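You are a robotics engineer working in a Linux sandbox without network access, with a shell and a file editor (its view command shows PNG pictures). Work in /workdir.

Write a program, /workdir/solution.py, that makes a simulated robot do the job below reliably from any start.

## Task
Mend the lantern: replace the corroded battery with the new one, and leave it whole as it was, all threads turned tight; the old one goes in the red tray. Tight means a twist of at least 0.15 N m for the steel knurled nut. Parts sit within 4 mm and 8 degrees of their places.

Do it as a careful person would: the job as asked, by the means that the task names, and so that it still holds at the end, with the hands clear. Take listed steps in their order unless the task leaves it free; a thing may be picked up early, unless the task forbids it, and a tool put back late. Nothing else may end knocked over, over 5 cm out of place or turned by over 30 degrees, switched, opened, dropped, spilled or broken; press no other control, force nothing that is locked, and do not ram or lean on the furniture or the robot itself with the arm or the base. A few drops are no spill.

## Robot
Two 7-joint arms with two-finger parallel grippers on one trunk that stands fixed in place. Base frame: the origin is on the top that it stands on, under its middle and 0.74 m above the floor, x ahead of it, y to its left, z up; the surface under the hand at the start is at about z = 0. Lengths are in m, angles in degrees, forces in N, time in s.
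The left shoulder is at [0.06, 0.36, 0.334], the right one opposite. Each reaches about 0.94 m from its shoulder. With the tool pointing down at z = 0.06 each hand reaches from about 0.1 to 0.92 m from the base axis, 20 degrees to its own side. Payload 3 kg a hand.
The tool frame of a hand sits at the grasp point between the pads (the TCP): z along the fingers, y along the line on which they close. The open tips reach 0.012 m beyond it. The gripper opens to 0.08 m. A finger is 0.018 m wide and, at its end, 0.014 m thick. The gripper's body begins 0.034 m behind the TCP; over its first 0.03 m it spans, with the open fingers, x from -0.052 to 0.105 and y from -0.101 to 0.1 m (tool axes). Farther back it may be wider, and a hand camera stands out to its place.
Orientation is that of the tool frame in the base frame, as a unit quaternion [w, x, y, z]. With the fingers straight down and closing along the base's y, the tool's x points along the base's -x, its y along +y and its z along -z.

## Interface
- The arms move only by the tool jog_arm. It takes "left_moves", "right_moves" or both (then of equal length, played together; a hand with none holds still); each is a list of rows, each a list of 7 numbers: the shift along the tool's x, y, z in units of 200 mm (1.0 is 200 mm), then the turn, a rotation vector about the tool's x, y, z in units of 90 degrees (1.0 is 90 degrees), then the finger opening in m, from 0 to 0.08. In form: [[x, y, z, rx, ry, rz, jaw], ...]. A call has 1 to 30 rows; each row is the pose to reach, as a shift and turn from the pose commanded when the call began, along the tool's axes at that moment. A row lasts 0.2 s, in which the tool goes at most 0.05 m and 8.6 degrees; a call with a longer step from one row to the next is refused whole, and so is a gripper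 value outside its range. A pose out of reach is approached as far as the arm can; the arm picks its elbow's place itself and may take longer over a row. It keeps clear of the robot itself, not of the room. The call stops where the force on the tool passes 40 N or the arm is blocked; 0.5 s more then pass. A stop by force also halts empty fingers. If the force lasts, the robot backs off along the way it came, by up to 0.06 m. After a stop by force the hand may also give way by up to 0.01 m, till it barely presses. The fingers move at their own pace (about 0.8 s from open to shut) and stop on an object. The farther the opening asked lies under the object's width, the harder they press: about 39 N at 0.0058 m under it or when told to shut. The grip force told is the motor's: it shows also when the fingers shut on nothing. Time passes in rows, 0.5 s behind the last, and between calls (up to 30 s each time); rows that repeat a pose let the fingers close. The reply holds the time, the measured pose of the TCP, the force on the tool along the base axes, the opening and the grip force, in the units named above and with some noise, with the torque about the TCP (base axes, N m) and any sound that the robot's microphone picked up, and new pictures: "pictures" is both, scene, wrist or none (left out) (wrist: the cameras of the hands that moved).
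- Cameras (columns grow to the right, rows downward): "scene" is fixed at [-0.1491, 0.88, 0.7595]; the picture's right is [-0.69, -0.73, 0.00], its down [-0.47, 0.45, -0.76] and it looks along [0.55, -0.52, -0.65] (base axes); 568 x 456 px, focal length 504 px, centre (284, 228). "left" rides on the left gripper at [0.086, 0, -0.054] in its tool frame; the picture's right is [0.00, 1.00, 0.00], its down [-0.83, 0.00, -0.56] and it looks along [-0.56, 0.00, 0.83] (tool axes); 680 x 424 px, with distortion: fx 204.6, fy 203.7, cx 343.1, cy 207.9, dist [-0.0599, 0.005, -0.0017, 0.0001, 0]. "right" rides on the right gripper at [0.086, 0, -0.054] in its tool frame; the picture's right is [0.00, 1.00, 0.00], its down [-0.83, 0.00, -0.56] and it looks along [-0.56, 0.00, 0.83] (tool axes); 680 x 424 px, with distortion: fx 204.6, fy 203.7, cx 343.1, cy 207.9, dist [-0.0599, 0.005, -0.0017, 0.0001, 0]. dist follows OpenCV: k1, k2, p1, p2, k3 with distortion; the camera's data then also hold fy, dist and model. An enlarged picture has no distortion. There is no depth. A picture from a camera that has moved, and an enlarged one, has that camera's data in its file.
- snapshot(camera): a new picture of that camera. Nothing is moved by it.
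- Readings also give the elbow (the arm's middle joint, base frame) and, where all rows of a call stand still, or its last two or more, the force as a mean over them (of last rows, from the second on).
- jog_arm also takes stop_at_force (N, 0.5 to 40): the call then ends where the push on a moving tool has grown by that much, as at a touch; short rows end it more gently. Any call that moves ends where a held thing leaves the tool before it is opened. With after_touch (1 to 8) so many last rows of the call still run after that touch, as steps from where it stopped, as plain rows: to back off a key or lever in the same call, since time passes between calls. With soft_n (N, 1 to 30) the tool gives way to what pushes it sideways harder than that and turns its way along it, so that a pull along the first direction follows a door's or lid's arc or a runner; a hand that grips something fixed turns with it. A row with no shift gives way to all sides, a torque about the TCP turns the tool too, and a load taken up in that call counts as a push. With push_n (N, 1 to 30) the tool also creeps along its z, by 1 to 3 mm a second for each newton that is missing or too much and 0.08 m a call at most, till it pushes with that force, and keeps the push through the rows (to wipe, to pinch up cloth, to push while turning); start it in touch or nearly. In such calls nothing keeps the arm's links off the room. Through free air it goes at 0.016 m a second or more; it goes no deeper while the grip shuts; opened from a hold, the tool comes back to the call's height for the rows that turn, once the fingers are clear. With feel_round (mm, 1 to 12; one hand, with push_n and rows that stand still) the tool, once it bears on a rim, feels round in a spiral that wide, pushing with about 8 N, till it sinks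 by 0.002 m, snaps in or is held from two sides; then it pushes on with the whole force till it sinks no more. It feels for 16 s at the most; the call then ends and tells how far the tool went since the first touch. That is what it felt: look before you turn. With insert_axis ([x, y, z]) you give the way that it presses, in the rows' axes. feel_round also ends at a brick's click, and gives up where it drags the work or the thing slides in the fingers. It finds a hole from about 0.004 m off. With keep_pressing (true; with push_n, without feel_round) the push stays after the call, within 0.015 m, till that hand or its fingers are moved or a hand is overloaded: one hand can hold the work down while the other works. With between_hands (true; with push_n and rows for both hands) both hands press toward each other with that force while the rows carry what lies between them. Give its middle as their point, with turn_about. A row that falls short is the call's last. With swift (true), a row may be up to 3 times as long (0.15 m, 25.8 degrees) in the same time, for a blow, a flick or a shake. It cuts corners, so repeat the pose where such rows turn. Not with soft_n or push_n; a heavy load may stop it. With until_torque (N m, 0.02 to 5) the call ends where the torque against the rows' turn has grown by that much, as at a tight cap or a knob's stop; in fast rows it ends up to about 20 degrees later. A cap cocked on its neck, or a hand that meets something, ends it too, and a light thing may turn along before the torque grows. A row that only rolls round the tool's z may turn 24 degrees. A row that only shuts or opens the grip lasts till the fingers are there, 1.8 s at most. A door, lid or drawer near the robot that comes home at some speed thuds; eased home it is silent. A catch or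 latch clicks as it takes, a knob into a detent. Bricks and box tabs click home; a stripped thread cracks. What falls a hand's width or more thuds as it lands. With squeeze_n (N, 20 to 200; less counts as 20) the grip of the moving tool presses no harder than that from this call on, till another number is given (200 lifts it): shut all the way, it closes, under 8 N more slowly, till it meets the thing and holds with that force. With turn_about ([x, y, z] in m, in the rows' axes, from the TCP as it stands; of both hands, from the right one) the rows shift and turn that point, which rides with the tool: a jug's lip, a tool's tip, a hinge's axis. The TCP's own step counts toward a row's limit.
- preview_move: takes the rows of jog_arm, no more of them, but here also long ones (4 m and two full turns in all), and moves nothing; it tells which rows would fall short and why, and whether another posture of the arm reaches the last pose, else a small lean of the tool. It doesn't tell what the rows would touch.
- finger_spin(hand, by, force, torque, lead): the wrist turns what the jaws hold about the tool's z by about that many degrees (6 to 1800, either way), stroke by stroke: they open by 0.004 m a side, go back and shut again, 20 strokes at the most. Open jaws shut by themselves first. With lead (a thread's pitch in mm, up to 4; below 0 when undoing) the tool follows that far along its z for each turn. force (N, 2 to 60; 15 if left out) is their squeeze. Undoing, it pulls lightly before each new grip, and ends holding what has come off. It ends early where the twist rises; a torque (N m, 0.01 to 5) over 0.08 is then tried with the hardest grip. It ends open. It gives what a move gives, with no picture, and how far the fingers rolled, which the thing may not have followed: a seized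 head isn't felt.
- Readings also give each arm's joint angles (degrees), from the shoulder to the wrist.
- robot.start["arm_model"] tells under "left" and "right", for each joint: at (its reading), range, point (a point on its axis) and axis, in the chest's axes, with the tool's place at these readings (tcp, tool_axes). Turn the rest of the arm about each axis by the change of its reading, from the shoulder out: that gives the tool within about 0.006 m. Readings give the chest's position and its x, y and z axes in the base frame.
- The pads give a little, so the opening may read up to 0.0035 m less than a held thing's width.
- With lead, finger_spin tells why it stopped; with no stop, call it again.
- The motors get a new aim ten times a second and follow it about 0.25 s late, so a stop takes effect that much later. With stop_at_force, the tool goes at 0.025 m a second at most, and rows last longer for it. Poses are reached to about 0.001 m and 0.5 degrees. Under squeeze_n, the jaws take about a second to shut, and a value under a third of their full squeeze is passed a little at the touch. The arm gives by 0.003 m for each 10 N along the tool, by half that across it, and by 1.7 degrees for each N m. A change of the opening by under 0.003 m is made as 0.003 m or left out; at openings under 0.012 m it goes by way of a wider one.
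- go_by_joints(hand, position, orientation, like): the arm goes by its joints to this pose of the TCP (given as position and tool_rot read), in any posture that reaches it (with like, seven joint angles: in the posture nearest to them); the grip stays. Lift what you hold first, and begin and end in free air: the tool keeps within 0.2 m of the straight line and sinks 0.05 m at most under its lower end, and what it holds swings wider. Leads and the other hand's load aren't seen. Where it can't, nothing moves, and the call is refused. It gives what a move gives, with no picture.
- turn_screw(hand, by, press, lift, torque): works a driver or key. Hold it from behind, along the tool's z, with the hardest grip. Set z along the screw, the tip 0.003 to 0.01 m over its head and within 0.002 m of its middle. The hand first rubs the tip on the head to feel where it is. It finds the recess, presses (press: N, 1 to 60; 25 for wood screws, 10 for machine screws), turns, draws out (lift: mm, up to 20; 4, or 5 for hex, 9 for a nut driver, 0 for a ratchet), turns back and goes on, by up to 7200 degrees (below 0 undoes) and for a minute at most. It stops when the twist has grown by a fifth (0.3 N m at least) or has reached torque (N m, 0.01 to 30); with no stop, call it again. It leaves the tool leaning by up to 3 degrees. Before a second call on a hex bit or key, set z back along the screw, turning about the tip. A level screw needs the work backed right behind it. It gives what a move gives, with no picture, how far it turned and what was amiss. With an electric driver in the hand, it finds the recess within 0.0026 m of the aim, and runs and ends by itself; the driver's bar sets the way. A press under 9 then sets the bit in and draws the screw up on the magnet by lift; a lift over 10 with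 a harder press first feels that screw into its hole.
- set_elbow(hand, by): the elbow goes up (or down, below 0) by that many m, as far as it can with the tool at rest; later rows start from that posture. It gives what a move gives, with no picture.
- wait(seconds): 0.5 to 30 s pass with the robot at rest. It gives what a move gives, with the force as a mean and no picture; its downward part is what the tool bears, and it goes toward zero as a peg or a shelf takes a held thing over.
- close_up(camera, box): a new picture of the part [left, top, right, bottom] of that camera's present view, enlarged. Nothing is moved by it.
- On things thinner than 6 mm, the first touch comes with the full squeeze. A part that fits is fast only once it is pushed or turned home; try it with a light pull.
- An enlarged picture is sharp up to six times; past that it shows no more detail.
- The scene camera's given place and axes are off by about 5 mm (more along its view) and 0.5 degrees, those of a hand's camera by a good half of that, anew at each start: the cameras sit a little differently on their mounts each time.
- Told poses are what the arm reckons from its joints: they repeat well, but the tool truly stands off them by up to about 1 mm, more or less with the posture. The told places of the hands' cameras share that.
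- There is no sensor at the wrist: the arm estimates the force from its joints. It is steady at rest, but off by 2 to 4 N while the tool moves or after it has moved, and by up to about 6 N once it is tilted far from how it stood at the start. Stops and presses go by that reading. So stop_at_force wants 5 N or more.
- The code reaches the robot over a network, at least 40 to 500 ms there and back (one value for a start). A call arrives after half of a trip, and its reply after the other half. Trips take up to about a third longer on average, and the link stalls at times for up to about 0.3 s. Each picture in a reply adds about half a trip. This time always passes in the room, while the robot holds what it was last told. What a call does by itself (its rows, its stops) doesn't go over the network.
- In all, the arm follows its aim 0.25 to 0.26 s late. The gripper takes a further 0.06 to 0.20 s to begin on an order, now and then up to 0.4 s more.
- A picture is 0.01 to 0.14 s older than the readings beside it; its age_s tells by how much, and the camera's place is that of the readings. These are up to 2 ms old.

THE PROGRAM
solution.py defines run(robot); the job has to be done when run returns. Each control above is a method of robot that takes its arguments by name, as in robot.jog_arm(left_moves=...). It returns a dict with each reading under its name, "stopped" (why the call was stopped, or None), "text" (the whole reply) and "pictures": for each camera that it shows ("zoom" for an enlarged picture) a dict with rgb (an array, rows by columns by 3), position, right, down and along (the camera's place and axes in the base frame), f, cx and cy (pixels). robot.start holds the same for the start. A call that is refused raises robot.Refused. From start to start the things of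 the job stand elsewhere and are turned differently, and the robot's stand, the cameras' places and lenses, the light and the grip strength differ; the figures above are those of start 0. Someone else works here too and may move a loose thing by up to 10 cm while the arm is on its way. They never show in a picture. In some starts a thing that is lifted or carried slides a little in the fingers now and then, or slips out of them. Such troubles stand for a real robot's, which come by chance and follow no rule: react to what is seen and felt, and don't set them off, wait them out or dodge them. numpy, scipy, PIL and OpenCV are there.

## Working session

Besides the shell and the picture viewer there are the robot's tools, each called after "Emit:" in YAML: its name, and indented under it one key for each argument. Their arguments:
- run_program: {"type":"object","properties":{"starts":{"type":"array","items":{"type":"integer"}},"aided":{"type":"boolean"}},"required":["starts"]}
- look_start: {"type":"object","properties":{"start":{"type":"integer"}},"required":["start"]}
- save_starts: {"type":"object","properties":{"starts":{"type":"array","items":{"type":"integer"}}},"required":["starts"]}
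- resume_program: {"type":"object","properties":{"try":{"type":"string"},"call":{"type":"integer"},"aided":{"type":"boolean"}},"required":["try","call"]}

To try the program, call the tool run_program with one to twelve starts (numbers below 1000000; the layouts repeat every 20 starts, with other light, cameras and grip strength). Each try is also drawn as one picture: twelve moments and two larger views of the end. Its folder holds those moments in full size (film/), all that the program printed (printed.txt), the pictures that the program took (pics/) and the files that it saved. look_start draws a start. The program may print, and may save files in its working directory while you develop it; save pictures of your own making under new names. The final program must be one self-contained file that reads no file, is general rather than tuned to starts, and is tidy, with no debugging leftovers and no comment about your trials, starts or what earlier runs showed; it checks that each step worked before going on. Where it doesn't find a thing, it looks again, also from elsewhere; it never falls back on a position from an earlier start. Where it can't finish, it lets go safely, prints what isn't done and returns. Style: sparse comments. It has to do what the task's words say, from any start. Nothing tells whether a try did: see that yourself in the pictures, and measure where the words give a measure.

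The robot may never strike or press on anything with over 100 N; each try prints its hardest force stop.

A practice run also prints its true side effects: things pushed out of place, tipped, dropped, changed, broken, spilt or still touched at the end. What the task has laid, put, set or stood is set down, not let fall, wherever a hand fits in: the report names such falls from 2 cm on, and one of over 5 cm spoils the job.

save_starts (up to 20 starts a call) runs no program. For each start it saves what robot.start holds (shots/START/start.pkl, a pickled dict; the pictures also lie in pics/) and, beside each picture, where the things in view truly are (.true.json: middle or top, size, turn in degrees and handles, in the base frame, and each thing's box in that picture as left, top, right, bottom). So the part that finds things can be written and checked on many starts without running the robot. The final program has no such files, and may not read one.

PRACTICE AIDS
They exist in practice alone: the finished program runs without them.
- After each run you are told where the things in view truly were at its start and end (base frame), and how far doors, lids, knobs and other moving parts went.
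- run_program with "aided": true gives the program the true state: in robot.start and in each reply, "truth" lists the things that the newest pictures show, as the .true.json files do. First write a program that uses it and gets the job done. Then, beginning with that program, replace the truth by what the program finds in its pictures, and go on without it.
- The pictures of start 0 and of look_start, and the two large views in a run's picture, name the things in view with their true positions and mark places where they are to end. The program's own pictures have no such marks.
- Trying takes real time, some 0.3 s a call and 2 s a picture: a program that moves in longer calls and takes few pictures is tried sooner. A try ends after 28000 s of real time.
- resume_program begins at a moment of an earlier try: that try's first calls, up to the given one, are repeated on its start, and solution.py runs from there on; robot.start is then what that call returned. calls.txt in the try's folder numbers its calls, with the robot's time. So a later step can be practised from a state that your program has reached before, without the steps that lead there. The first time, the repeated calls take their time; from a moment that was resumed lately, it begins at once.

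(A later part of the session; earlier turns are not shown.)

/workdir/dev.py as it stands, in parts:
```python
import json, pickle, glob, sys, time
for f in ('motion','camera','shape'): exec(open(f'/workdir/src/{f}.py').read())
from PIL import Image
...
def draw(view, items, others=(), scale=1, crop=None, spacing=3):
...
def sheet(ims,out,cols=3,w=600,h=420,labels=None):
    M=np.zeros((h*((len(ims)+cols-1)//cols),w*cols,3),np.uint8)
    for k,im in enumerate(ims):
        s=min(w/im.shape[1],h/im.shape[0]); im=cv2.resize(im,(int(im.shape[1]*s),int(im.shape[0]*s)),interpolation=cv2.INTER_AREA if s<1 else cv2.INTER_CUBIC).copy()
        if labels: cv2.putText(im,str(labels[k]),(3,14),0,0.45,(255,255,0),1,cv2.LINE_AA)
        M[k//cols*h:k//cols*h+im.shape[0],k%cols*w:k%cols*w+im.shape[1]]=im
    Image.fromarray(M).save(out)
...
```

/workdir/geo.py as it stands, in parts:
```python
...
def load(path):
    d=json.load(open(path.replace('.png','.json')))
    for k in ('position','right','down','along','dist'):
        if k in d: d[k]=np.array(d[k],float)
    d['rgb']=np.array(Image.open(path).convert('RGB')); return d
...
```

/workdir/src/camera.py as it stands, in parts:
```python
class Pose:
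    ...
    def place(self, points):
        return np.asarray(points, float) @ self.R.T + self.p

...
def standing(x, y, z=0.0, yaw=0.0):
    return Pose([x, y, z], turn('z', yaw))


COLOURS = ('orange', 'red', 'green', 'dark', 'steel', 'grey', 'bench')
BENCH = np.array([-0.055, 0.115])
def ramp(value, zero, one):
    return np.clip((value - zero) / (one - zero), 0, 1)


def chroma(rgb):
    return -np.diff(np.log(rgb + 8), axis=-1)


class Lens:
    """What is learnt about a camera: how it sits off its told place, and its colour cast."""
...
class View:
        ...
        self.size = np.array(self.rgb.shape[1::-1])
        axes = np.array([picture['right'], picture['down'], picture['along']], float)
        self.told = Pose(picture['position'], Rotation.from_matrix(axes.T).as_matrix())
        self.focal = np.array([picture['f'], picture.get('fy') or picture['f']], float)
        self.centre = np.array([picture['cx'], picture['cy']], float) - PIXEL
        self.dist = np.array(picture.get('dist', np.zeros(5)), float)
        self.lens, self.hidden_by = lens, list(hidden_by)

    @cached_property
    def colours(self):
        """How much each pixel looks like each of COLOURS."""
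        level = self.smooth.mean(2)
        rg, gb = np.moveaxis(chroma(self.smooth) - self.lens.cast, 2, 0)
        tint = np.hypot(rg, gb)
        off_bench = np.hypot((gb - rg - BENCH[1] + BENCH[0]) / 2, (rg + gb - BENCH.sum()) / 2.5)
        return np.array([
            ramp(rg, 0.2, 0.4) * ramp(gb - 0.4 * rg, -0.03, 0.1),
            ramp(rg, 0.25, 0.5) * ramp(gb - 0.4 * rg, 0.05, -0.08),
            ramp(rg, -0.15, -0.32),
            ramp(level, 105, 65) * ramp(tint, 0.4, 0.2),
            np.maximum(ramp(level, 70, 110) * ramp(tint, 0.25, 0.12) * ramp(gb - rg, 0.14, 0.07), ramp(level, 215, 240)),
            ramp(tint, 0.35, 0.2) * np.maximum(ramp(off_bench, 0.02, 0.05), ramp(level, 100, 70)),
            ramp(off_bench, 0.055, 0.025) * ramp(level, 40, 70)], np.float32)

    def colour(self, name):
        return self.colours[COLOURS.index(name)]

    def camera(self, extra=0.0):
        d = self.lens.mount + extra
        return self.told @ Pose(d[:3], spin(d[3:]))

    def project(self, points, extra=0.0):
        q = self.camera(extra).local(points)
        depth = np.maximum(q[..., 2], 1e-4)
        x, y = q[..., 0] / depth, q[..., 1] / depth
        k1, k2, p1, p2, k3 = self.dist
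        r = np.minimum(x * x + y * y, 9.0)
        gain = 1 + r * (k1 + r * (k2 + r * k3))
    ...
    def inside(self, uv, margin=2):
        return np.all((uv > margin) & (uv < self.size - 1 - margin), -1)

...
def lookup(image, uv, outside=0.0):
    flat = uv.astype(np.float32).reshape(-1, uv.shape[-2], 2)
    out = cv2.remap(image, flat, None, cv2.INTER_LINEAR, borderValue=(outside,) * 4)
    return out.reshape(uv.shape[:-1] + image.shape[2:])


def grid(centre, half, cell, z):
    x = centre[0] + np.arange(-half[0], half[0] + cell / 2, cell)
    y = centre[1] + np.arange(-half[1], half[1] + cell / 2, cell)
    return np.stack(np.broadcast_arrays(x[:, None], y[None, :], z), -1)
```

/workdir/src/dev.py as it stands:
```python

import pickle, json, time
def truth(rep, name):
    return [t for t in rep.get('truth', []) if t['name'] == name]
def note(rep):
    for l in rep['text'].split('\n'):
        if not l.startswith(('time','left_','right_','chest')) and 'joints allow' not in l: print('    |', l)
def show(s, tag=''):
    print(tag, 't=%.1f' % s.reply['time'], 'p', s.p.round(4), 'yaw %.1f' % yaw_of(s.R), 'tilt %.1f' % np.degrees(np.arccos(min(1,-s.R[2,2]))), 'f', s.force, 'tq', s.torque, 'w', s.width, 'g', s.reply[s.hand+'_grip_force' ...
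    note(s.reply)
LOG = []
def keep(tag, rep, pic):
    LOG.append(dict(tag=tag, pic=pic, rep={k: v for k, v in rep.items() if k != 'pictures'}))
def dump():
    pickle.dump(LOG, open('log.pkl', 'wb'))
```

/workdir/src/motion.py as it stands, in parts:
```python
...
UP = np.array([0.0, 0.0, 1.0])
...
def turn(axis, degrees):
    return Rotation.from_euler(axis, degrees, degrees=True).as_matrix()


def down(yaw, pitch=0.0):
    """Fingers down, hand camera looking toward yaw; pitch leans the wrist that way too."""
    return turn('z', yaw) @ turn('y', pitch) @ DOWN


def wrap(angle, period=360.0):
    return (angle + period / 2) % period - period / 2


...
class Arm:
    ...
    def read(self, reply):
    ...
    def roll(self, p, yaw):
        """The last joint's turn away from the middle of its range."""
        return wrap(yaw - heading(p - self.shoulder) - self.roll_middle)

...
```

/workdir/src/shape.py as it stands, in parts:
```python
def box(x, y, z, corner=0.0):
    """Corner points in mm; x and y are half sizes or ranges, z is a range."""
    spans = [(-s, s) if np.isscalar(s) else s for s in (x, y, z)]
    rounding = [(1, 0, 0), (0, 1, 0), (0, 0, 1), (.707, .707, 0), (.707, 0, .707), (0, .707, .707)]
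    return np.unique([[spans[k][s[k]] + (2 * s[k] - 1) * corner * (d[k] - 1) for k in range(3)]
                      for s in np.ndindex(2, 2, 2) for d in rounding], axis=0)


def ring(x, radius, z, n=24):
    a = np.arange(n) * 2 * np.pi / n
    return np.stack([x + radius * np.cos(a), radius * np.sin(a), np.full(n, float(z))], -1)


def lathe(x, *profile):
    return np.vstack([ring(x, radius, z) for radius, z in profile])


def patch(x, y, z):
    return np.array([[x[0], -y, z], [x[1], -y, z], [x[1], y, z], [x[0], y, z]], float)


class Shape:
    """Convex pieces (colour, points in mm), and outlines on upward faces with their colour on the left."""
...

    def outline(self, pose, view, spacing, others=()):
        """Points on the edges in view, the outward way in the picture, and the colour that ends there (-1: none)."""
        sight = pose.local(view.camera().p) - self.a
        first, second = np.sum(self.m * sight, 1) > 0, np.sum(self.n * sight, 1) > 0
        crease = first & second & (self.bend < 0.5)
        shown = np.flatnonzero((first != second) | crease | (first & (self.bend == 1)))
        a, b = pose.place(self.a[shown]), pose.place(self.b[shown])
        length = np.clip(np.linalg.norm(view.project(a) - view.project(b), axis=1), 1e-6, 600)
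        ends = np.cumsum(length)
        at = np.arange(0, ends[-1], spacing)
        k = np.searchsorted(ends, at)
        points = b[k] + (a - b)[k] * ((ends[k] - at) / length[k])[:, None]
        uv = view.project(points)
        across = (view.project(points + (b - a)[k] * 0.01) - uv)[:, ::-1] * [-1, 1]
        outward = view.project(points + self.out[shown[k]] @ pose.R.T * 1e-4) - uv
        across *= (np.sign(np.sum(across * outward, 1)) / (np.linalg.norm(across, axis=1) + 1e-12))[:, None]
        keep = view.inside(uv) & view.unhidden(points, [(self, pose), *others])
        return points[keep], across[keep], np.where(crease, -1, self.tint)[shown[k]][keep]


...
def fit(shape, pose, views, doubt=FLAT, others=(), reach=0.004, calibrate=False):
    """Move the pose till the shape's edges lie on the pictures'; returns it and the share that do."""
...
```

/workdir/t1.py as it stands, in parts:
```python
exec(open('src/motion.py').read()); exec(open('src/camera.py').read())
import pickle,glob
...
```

View /workdir/v/m.png

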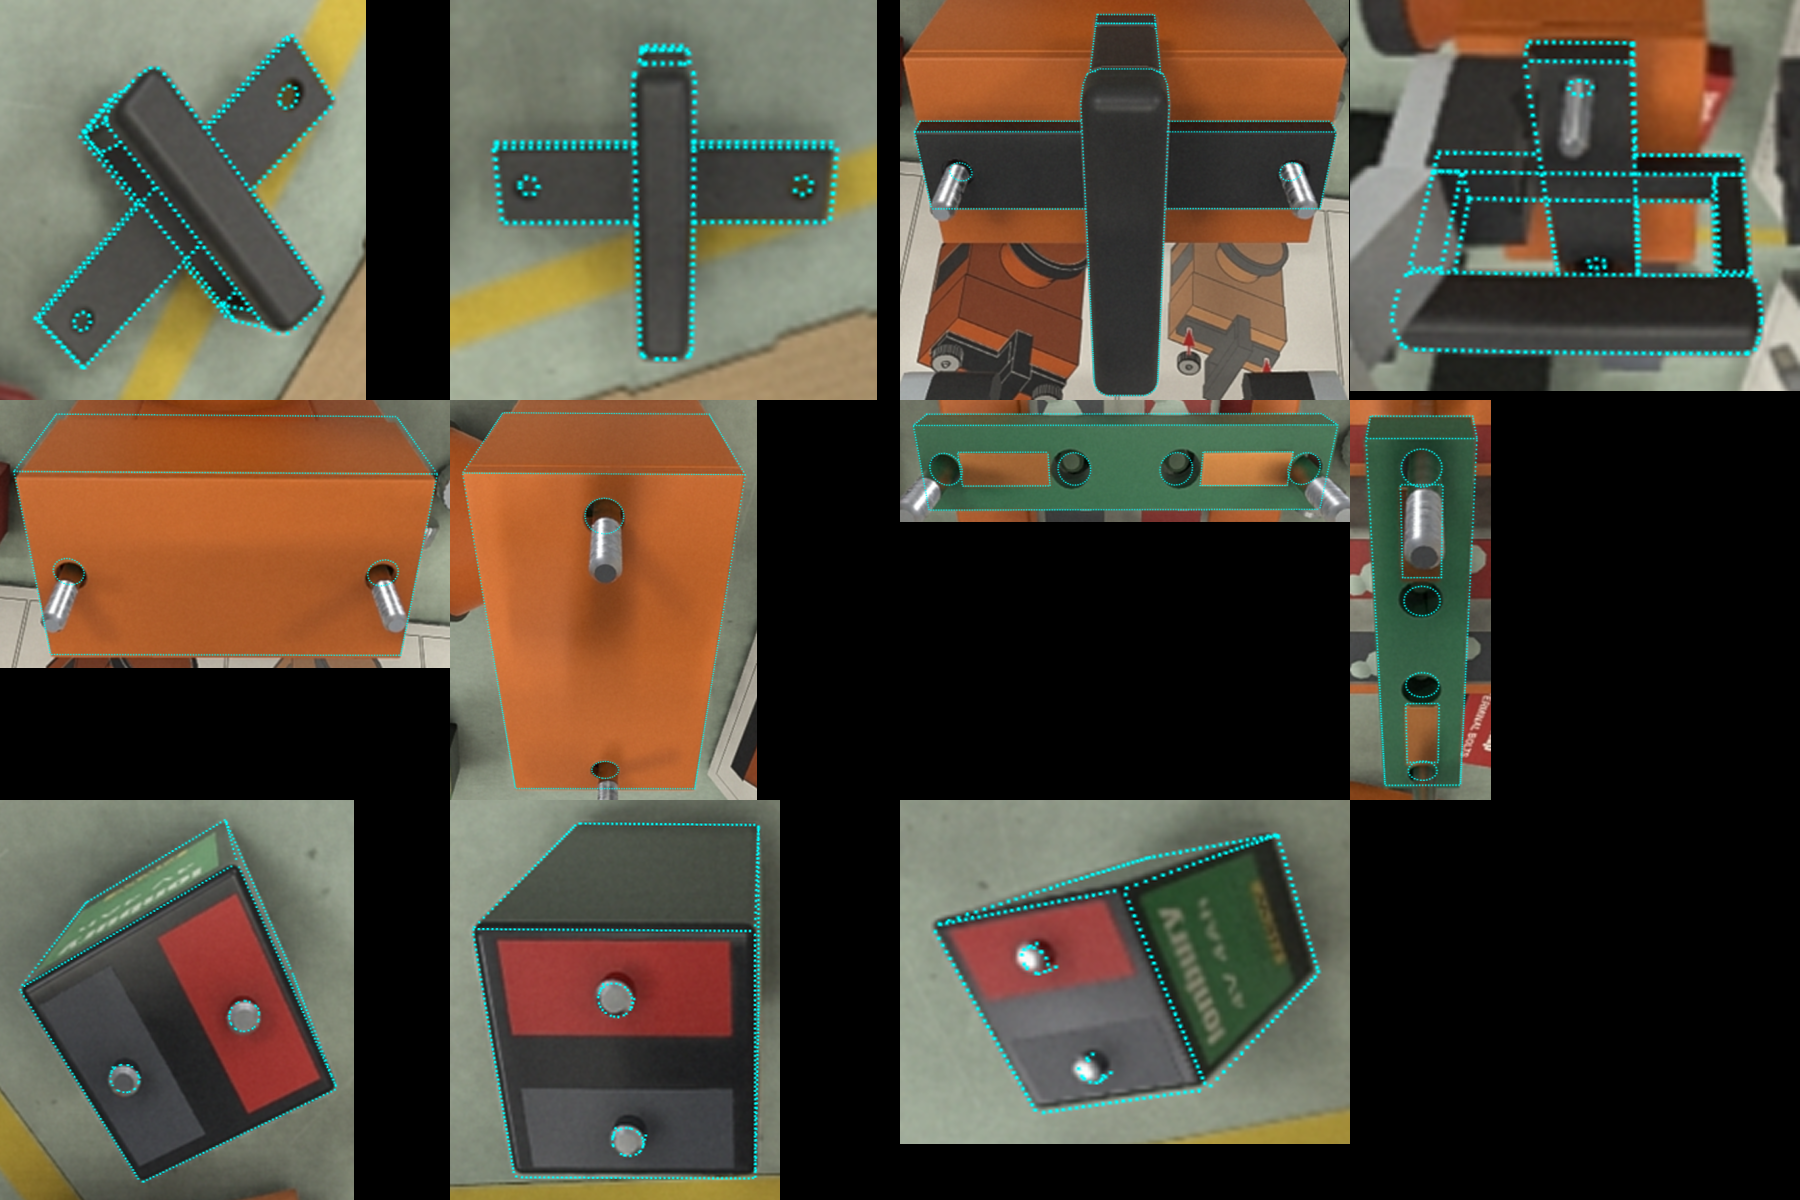

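```bash
cd /workdir; python3 - <<'E'
s=open('src/camera.py').read()
s=s.replace('''        return np.array([
            ramp(rg, 0.2, 0.4)''','''        bench = ramp(off_bench, 0.055, 0.025) * ramp(level, 50, 75)
        return np.array([
            ramp(rg, 0.2, 0.4)''').replace("ramp(level, 105, 65) * ramp(tint, 0.4, 0.2),","ramp(level, 160, 60) * ramp(tint, 0.4, 0.2) * (1 - bench),").replace('''            ramp(tint, 0.35, 0.2) * np.maximum(ramp(off_bench, 0.02, 0.05), ramp(level, 100, 70)),
            ramp(off_bench, 0.055, 0.025) * ramp(level, 40, 70)], np.float32)''','''            ramp(tint, 0.35, 0.2) * (1 - bench),
            bench,
            ramp(gb - rg, 0.15, 0.25) * ramp(rg + gb, 0.1, 0.2) * ramp(rg, -0.15, -0.08) * ramp(level, 50, 75)], np.float32)''').replace("'grey', 'bench')","'grey', 'bench', 'tape')")
open('src/camera.py','w').write(s)
s=open('src/shape.py').read()
s=s.replace('''    def outline(self''','''    @cached_property
    def from_above(self):
        """Points on the upper side with their colours, and points just beside the shape."""
        low, high = self.corners.min(0), self.corners.max(0)
        cell = np.sqrt(np.prod((high - low)[:2])) / 14
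        points = grid((low + high) / 2, (high - low) / 2 + 2.5 * cell, cell, -1.0)
        tint = np.full(points.shape[:2], -1)
        for (colour, _), planes in zip(self.pieces, self.planes):
            slope = np.where(np.abs(planes[:, 2]) < 1e-6, 1e-9, planes[:, 2])
            z = -(points[..., :2] @ planes[:, :2].T + planes[:, 3]) / slope
            top = np.where(slope > 0, z, 9).min(2)
            higher = (top > np.where(slope < 0, z, -9).max(2)) & (top > points[..., 2])
            points[higher, 2], tint[higher] = top[higher], COLOURS.index(colour)
        for colour, outline in self.marks:
            a = outline / 1000
            left = np.cross(np.roll(a, -1, 0) - a, points[..., None, :] - a)[..., 2] > 0
            tint[left.all(2) & (np.abs(points[..., 2] - a[0, 2]) < 0.002)] = COLOURS.index(colour)
        gap, nearest = ndimage.distance_transform_edt(tint < 0, return_indices=True)
        points[..., 2] = points[tuple(nearest)][..., 2]
        return points[tint >= 0], tint[tint >= 0], points[(gap > 1.2) & (gap < 2.3)]

    def outline(self''')
s+='''

def likeness(shape, R, places, views):
    """How well the colours seen agree with the shape standing at each of the places."""
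    points, tint, beside = shape.from_above
    kinds, counts = np.unique(tint, return_counts=True)
    scores, weights = [], []
    for view in views:
        uv = view.project(places[:, None] + points @ R.T)
        shares = [lookup(view.colours[k], uv[:, tint == k]).mean(1) for k in kinds]
        around = lookup(view.colours[kinds[counts.argmax()]], view.project(places[:, None] + beside @ R.T)).mean(1)
        inner = np.exp(np.average(np.log(np.array(shares) + 0.05), 0, np.sqrt(counts)))
        scores.append(inner * (1 - 0.8 * around))
        weights.append(view.inside(uv).mean(1) ** 2)
    return np.sum(np.multiply(scores, weights), 0) / (np.sum(weights, 0) + 0.3)


def search(shape, views, centre, half, z=0.0, others=(), tries=5):
    """The best fit of the shape standing within half of the centre, and the share of its edges found."""
    points, tint, _ = shape.from_above
    cell = np.ptp(points[:, :2], axis=0).min() / 7
    places = grid(centre, half, min(cell, 0.008), z).reshape(-1, 3)
    key = np.bincount(tint).argmax()
    height = UP * np.median(points[tint == key, 2])
    blur = [cv2.dilate(view.colours[key], np.ones((15, 15))) for view in views]
    seen = np.array([lookup(b, v.project(places[:, None] + height), np.nan)[:, 0] for b, v in zip(blur, views)])
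    places = places[np.nansum(seen - 0.5, 0) > 0]
    if not len(places):
        return None, 0.0
    yaws = np.arange(-180, 180, 12)
    scores = np.array([likeness(shape, turn('z', yaw), places, views) for yaw in yaws])
    found = []
    for _ in range(tries):
        i, j = np.unravel_index(scores.argmax(), scores.shape)
        if scores[i, j] < 0.2:
            break
        scores[np.ix_(np.abs(wrap(yaws - yaws[i])) < 30, np.linalg.norm(places - places[j], axis=1) < 0.02)] = 0
        pose, share = fit(shape, standing(*places[j], yaws[i]), views, others=others, reach=0.008)
        found.append((share * likeness(shape, pose.R, pose.p[None], views)[0], pose, share))
    return max(found, key=lambda f: f[0])[1:] if found else (None, 0.0)
'''
open('src/shape.py','w').write(s)
E
cat > src/parts.py <<'E'


STUD, STUD_TOP = 43, 0.147


def holes(colour, radius, z, xs=(-STUD, STUD)):
    return [(colour, ring(x, radius, z)[::-1]) for x in xs]


def lamp(*profile):
    return lathe(0, *profile)[:, [0, 2, 1]] * [1, -1, 1] + [0, 0, 40]


def battery(case):
    return Shape([(case, box(23.5, 23.5, (0, 100), 2)), *[('steel', lathe(x, (2.8, 100), (2.8, 105.5))) for x in (-13, 13)]],
                 [('red', patch((-21.3, -5), 19.5, 100))])


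BODY = Shape([('orange', box(52, 29, (0, 78))), ('orange', lamp((23.3, 29), (37.4, 61.3))),
              ('dark', lamp((39.7, 61.3), (39.7, 75.5))),
              *[('steel', lathe(x, (3, 78), (3, 146.2), (2.2, 147))) for x in (-STUD, STUD)]],
             [('dark', patch((-24.7, 24.7), 24.7, 78)), ('red', patch((-38.4, -28.2), 20.1, 78))])
BRIDGE = Shape([('green', box(48.5, 10, (0, 12)))],
               holes('green', 3.9, 12) + holes('green', 3.9, 12, (-12.5, 12.5))
               + [('orange', patch(x, 4, 12)) for x in ((-39.3, -18.2), (18.2, 39.3))])
HOOD = Shape([('orange', box(53, 29, (0, 47)))], holes('orange', 4.2, 47))
HANDLE = Shape([('dark', box(52, 12, (0, 6))), ('dark', box(6.7, 40, (0, 6))), ('dark', box(6.7, (33, 40), (6, 31))),
                ('dark', box(6.7, (-40, -33), (6, 31))), ('dark', box(8, 42, (30.5, 44), 3))], holes('dark', 3.7, 6))
NUT = Shape([('steel', lathe(0, (10.7, 0), (10.7, 14)))], holes('steel', 3.1, 14, (0,)))
TRAY = Shape([('red', np.vstack([box(65, 58, (0, 30)), box(58, 65, (0, 30)), box(63, 63, (0, 30))]))])


class Part:
    """grip: the tool's pose on the part; seat: the part's pose on the lantern; pose: where it was last seen."""

    def __init__(self, name, shape, width=0.0, grip=(0.0, 0), seat=(0.0, 0.0), period=360):
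        self.name, self.shape, self.width, self.period = name, shape, width, period
        self.grip = Pose(UP * grip[0], down(grip[1]))
        self.seat = standing(seat[0], 0, seat[1])
        self.opening = min(width + 0.022, 0.08)
        self.pose = None


def joined(parts):
    def moved(items, part):
        return [(colour, points + part.seat.p * 1000) for colour, points in items]
    return Shape([item for part in parts for item in moved(part.shape.pieces, part)])


def hand_shape(opening):
    y = opening * 500
    pad = box(9.5, (y, y + 14.5), (-9, 12))
    knuckle = np.vstack([box(9.5, (y + 4, y + 14.5), (-9, -8)), box(11, (y + 12, y + 26), (-24, -22))])
    root = box(12, (y + 2, y + 27), (-38, -23))
    fingers = [piece * [1, side, 1] for piece in (pad, knuckle, root) for side in (1, -1)]
    return Shape([('grey', piece) for piece in (*fingers, box((-30, 22), 100, (-90, -36)))])


def hand_points(opening):
    """The hand's underside in the tool frame."""
    y = opening / 2
    plates = [((0, s * (y + 0.007)), (0.009, 0.007), 0.012) for s in (1, -1)]
    plates += [((0, s * (y + 0.017)), (0.009, 0.009), -0.01) for s in (1, -1)]
    plates += [((0, 0), (0.027, 0.103), -0.036), ((-0.04, 0), (0.012, 0.018), -0.045), ((0.085, 0), (0.028, 0.02), -0.043),
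               ((0, 0), (0.045, 0.045), -0.09), ((-0.04, 0.04), (0.03, 0.03), -0.118), ((0, 0), (0.055, 0.055), -0.16),
               ((0, 0), (0.055, 0.055), -0.24)]
    spaced = [[np.linspace(c - h, c + h, int(h / 0.011) + 2) for c, h in zip(centre, half)] + [[z]]
              for centre, half, z in plates]
    return np.vstack([np.stack(np.meshgrid(*axes), -1).reshape(-1, 3) for axes in spaced])
E
cat > src/bench.py <<'E'


class Bench:
    """Heights of all that stands on the bench, carved from where the pictures show its bare top."""
    CELL, LEVEL, TOP = 0.005, 0.01, 0.28

    def __init__(self, views, shoulder):
        self.cells = grid(shoulder[:2] + [0.3, 0.0], (0.36, 0.55), self.CELL, 0.0)
        self.height = np.full(self.cells.shape[:2], self.TOP, np.float32)
        bare = [cv2.morphologyEx(np.minimum(v.colour('bench') + v.colour('tape'), 1), cv2.MORPH_OPEN, np.ones((5, 5)))
                for v in views]
        for z in np.arange(self.TOP - self.LEVEL, -1e-6, -self.LEVEL):
            free = np.max([lookup(b, v.project(self.cells + UP * z)) for b, v in zip(bare, views)], 0) > 0.55
            self.height[free] = z
        self.height[np.linalg.norm((self.cells - shoulder)[..., :2], axis=2) < 0.14] = self.LEVEL

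    def index(self, points):
        ij = np.round((points[..., :2] - self.cells[0, 0, :2]) / self.CELL).astype(int)
        return tuple(np.moveaxis(np.clip(ij, 0, np.array(self.height.shape) - 1), -1, 0))

    def cover(self, shape, pose):
        height = np.zeros_like(self.height)
        for _, points in shape.pieces:
            corners = pose.place(points / 1000)
            piece = np.zeros_like(height)
            outline = cv2.convexHull(np.stack(self.index(corners)[::-1], -1).astype(np.int32))
            cv2.fillConvexPoly(piece, outline, float(corners[:, 2].max()))
            height = np.maximum(height, piece)
        return height

    def forget(self, shape, pose):
        """Take a known thing out of the map, with the rim that it hid."""
        cover = self.cover(shape, pose)
        self.height[ndimage.distance_transform_edt(cover == 0) * self.CELL < 0.012 + 0.1 * cover.max()] = 0

    def room(self, things):
        """A function that tells how far each point is from anything as high as itself."""
        height = np.max([self.height, *[self.cover(*thing) for thing in things]], 0)
        levels = np.arange(0, self.TOP + 3 * self.LEVEL, self.LEVEL)
        gaps = np.array([cv2.distanceTransform((height <= max(z - 0.006, 0.001)).astype(np.uint8), cv2.DIST_L2, 5)
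                         for z in levels]).clip(0, 40) * self.CELL

        def gap(points):
            level = np.clip(points[..., 2] / self.LEVEL, 0, len(levels) - 1).astype(int)
            return gaps[(level, *self.index(points))]
        return gap
E
sed -i "s/for f in ('motion','camera','shape')/for f in ('motion','camera','shape','parts','bench')/" dev.py
cat > t4.py <<'E'
exec(open('dev.py').read())
P=[Part('body',BODY),Part('hood',HOOD,seat=(0,.078)),Part('handle',HANDLE,seat=(0,.125)),Part('nut',NUT,seat=(-.043,.131)),Part('nut',NUT,seat=(.043,.131))]
WHOLE=joined(P); NEW=battery('grey')
ims=[]; S=np.array([0.06,0.36,0.334])
for s in (1,2,5,8,9,14,15,17,18,19):
    log=pickle.load(open(f'runs/011_start{s}/log.pkl','rb')); lens=Lens()
    V=[View(e['pic'],lens) for e in log if e['tag'] in ('A','B','C')]
    ch=np.vstack([lookup(chroma(v.smooth),v.project(grid((0.3,0.4),(0.15,0.3),0.005,0.)),np.nan).reshape(-1,2) for v in V])
    lens.cast=np.nanmedian(ch,0)-BENCH
    T={t['name']:t for e in log for t in e['rep']['truth']}
    out=[]; things=[]
    for n,sh in (('lantern hood',WHOLE),('new battery',NEW),('red tray',TRAY)):
        t=time.time(); pose,share=search(sh,V[:2],(0.25,0.42),(0.2,0.33))
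        if pose is None: out.append(n+' none'); continue
        if sh is WHOLE:
            pose,share=fit(sh,pose,V,reach=0.006,calibrate=True)
        e=(pose.p[:2]-T[n]['centre'][:2])*1000
        out.append(f"{e.round(1)} {wrap(pose.yaw-T[n]['yaw'],90 if sh is TRAY else 360):.1f} sh {share:.2f} lk {likeness(sh,pose.R,pose.p[None],V[:2])[0]:.2f} t {time.time()-t:.1f}"); things.append((sh,pose))
    print(s,' | '.join(out),lens.mount*1000)
    b=Bench(V,S)
    h0=b.height.copy()
    for t in things: b.forget(*t)
    h=np.max([b.height,*[b.cover(*t) for t in things]],0)
    for hh in (h0,h):
        im=cv2.applyColorMap(np.uint8(np.sqrt(hh/0.28)*255),cv2.COLORMAP_TURBO)[::-1,::-1,::-1]; ims.append(np.ascontiguousarray(im))
sheet(ims,'v/m.png',4,442,290)
E
python3 t4.py
```

```text
1 [4.2 9.9] 12.1 sh 0.31 lk 0.46 t 1.7 | [1.  2.2] 1.1 sh 0.64 lk 0.53 t 9.0 | [  4.6 -10. ] -0.2 sh 0.36 lk 0.84 t 1.2 [-1.1007 -0.0735  1.9248  1.05   -0.466  -0.3289]
2 [-0.2 -0.2] 0.0 sh 0.74 lk 0.67 t 1.8 | [-0.3 -1.5] -0.1 sh 0.98 lk 0.60 t 8.3 | [ 0.6 -2.8] -0.2 sh 0.59 lk 0.89 t 1.3 [-0.9883  1.2264  0.7976 -0.4647 -1.594   1.5788]
5 [ 1.3 -0.4] -0.4 sh 0.83 lk 0.67 t 1.8 | [ 1.5 -2.3] -0.3 sh 0.86 lk 0.61 t 8.1 | [ 1.9 -2.3] 0.2 sh 0.63 lk 0.86 t 1.5 [-0.6987  4.7642 -3.3228 -3.8553  1.6582  1.5114]
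8 [-1.2 -0.2] -0.0 sh 0.78 lk 0.59 t 1.8 | [-1.9 -0.1] 0.5 sh 0.91 lk 0.60 t 8.6 | [ 0.4 -1.9] 0.6 sh 0.62 lk 0.89 t 1.4 [-1.7514  3.0733  0.6329 -3.6333 -0.7584  4.5761]
9 [ 0.6 -0.6] -0.0 sh 0.82 lk 0.68 t 1.8 | [ 0.2 -0.9] 0.2 sh 0.99 lk 0.58 t 8.8 | [ 1.7 -3.4] -0.2 sh 0.52 lk 0.90 t 1.4 [-1.7383  0.8929 -4.4043  1.4081  3.4809 -3.982 ]
14 [1.4 0.2] 0.1 sh 0.76 lk 0.69 t 1.7 | [0.7 0. ] -0.6 sh 0.94 lk 0.64 t 9.0 | [ 2.7 -0.8] 0.0 sh 0.58 lk 0.91 t 1.1 [-1.3842  0.6248  3.5706  1.742  -2.8407  1.66  ]
15 [ 1.  -1.6] -0.7 sh 0.64 lk 0.69 t 1.7 | [-0.1 -2.6] -0.1 sh 0.84 lk 0.61 t 9.9 | [ 3.7 -4.5] -0.3 sh 0.56 lk 0.87 t 1.3 [1.3695 0.9584 0.9328 1.9993 1.5421 7.8794]
17 [-0.3  0.9] -0.2 sh 0.80 lk 0.70 t 1.7 | [0.1 0.2] -0.4 sh 0.91 lk 0.64 t 8.9 | [-0.7  0.5] -0.6 sh 0.69 lk 0.89 t 1.4 [-0.7754 -1.1983 -1.5705  5.7602  3.6058 -5.0251]
18 [ 0.5 -0.2] 0.0 sh 0.82 lk 0.67 t 1.7 | [ 0.6 -0.3] 0.5 sh 0.92 lk 0.58 t 8.7 | [ 1.6 -1.1] 0.1 sh 0.55 lk 0.86 t 1.2 [ 1.4819 -0.9106 -0.8055  1.8538  2.8049 -3.3798]
19 [-1.   0.3] 0.0 sh 0.79 lk 0.71 t 1.3 | [-1.8 -1.1] -0.9 sh 0.87 lk 0.56 t 8.1 | [ 0.2 -1.8] -0.1 sh 0.54 lk 0.87 t 1.2 [-2.4689 -2.9772 -2.6206 -0.9987 -4.0985  2.8272]/workdir/t4.py:25: RuntimeWarning: invalid value encountered in sqrt
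  im=cv2.applyColorMap(np.uint8(np.sqrt(hh/0.28)*255),cv2.COLORMAP_TURBO)[::-1,::-1,::-1]; ims.append(np.ascontiguousarray(im))
/workdir/t4.py:25: RuntimeWarning: invalid value encountered in cast
  im=cv2.applyColorMap(np.uint8(np.sqrt(hh/0.28)*255),cv2.COLORMAP_TURBO)[::-1,::-1,::-1]; ims.append(np.ascontiguousarray(im))
```

View /workdir/v/m.png

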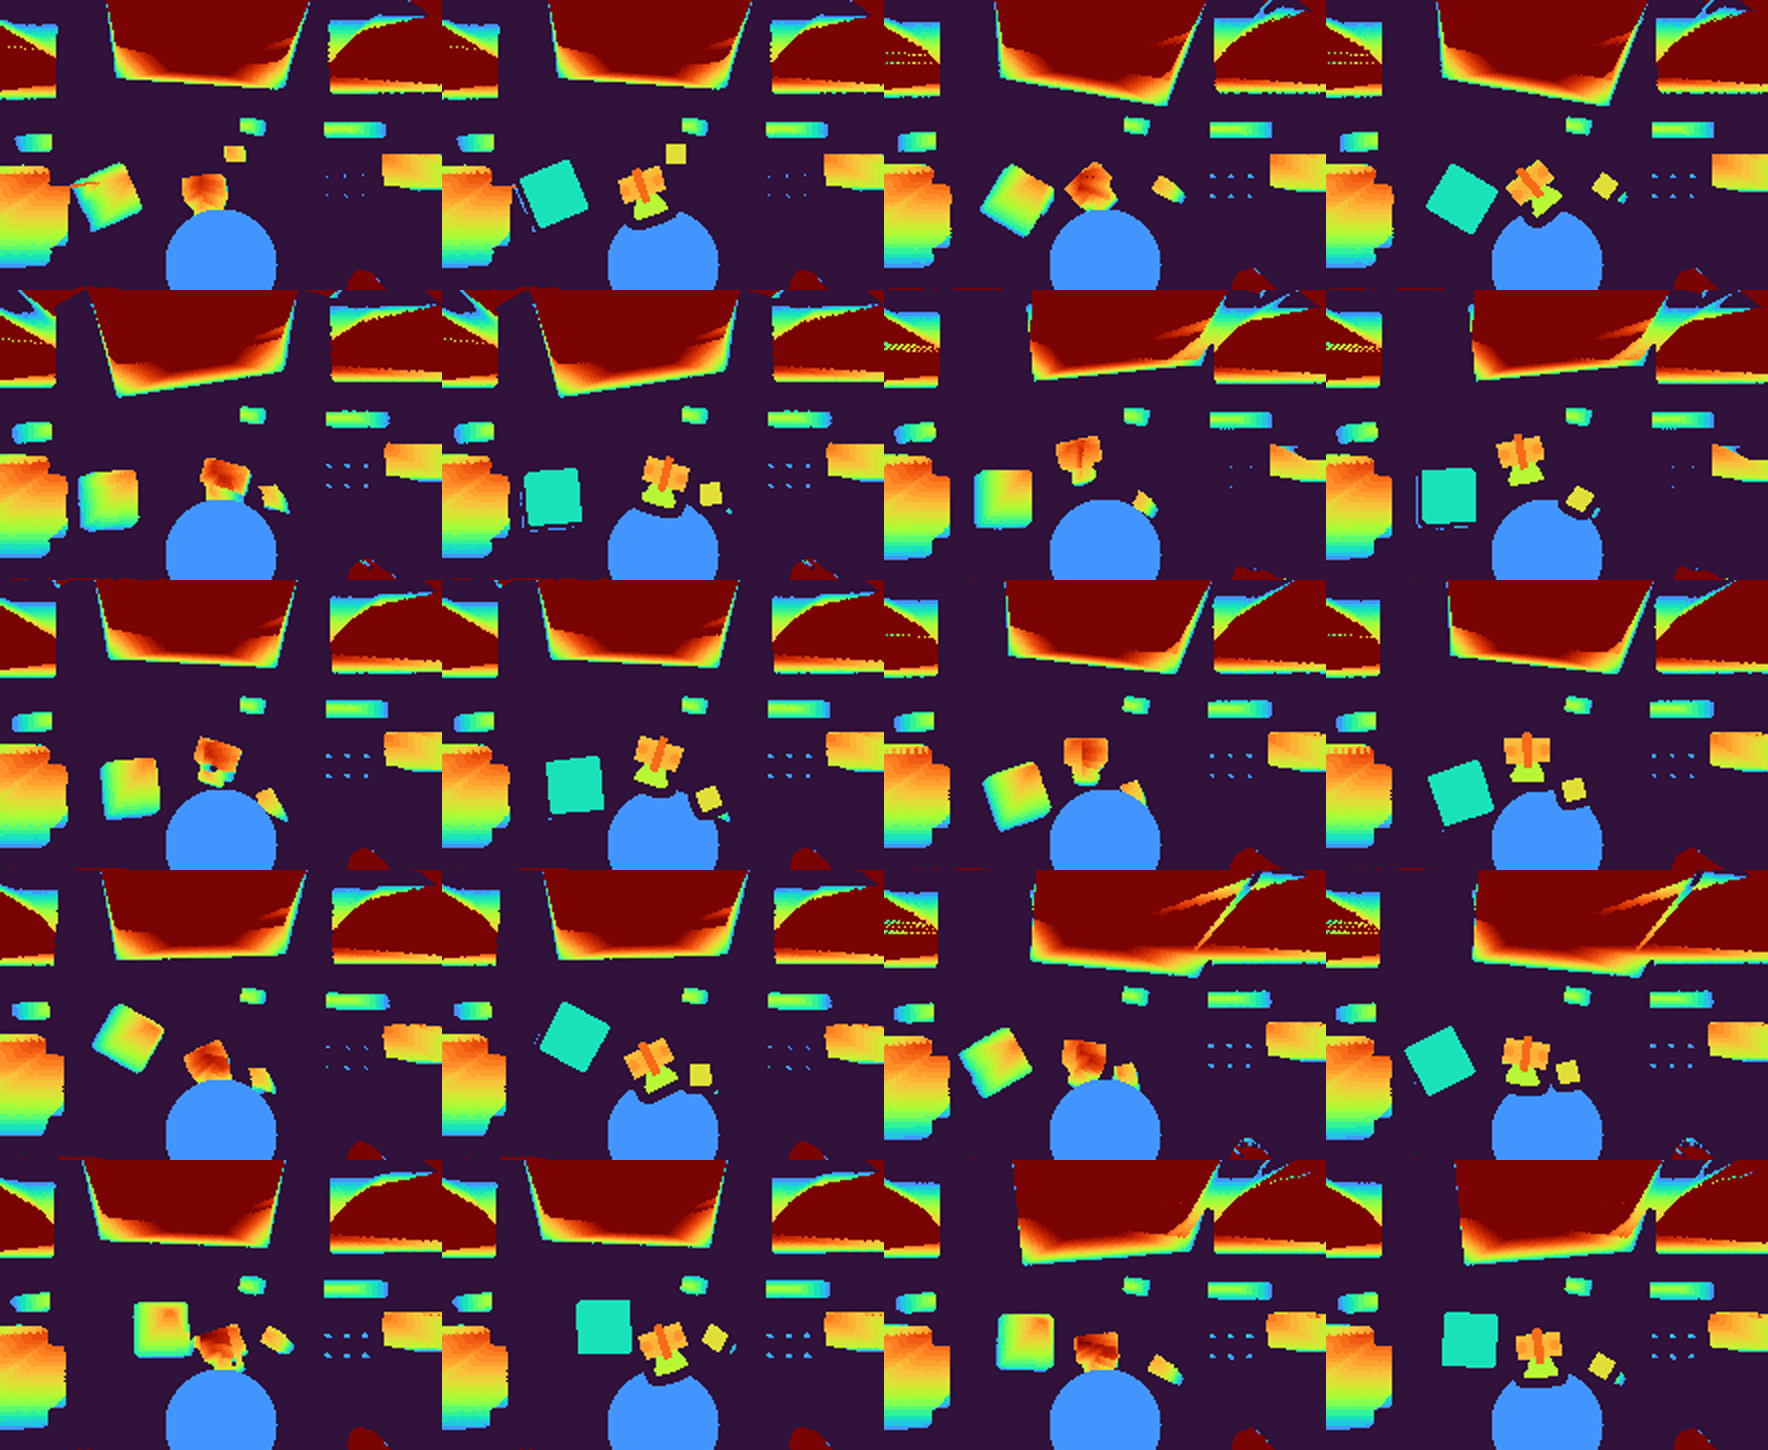

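```bash
cd /workdir; cat > t5.py <<'E'
exec(open('dev.py').read())
P=[Part('body',BODY),Part('hood',HOOD,seat=(0,.078)),Part('handle',HANDLE,seat=(0,.125)),Part('nut',NUT,seat=(-.043,.131)),Part('nut',NUT,seat=(.043,.131))]
WHOLE=joined(P); NEW=battery('grey')
ims=[]
for s in (1,8):
    log=pickle.load(open(f'runs/011_start{s}/log.pkl','rb')); lens=Lens()
    for e in log:
        if e['tag'] not in 'ABC': continue
        v=View(e['pic'],lens); T={t['name']:t for e in log for t in e['rep']['truth']}
        print(s,e['tag'],e['pic'].get('age_s'),e['pic']['position'],e['rep']['left_position'])
        ims.append(draw(v,[(sh,standing(*T[n]['centre'][:2],0,T[n]['yaw'])) for n,sh in (('lantern hood',WHOLE),('new battery',NEW),('red tray',TRAY))],scale=3,crop=40,spacing=2))
sheet(ims,'v/m.png',3,600,420)
E
python3 t5.py
```

```text
1 A 0.042 [0.2919 0.5524 0.4156] [0.34, 0.5796, 0.3303]
1 B 0.048 [0.3054 0.3159 0.4151] [0.358, 0.2998, 0.33]
1 C 0.033 [0.5566 0.4064 0.4147] [0.4704, 0.4007, 0.3607]
8 A 0.037 [0.2921 0.5524 0.4156] [0.3402, 0.5795, 0.3302]
8 B 0.052 [0.3057 0.3154 0.4156] [0.3588, 0.2998, 0.3306]
8 C 0.042 [0.5564 0.4073 0.4135] [0.4707, 0.4007, 0.3597]
```

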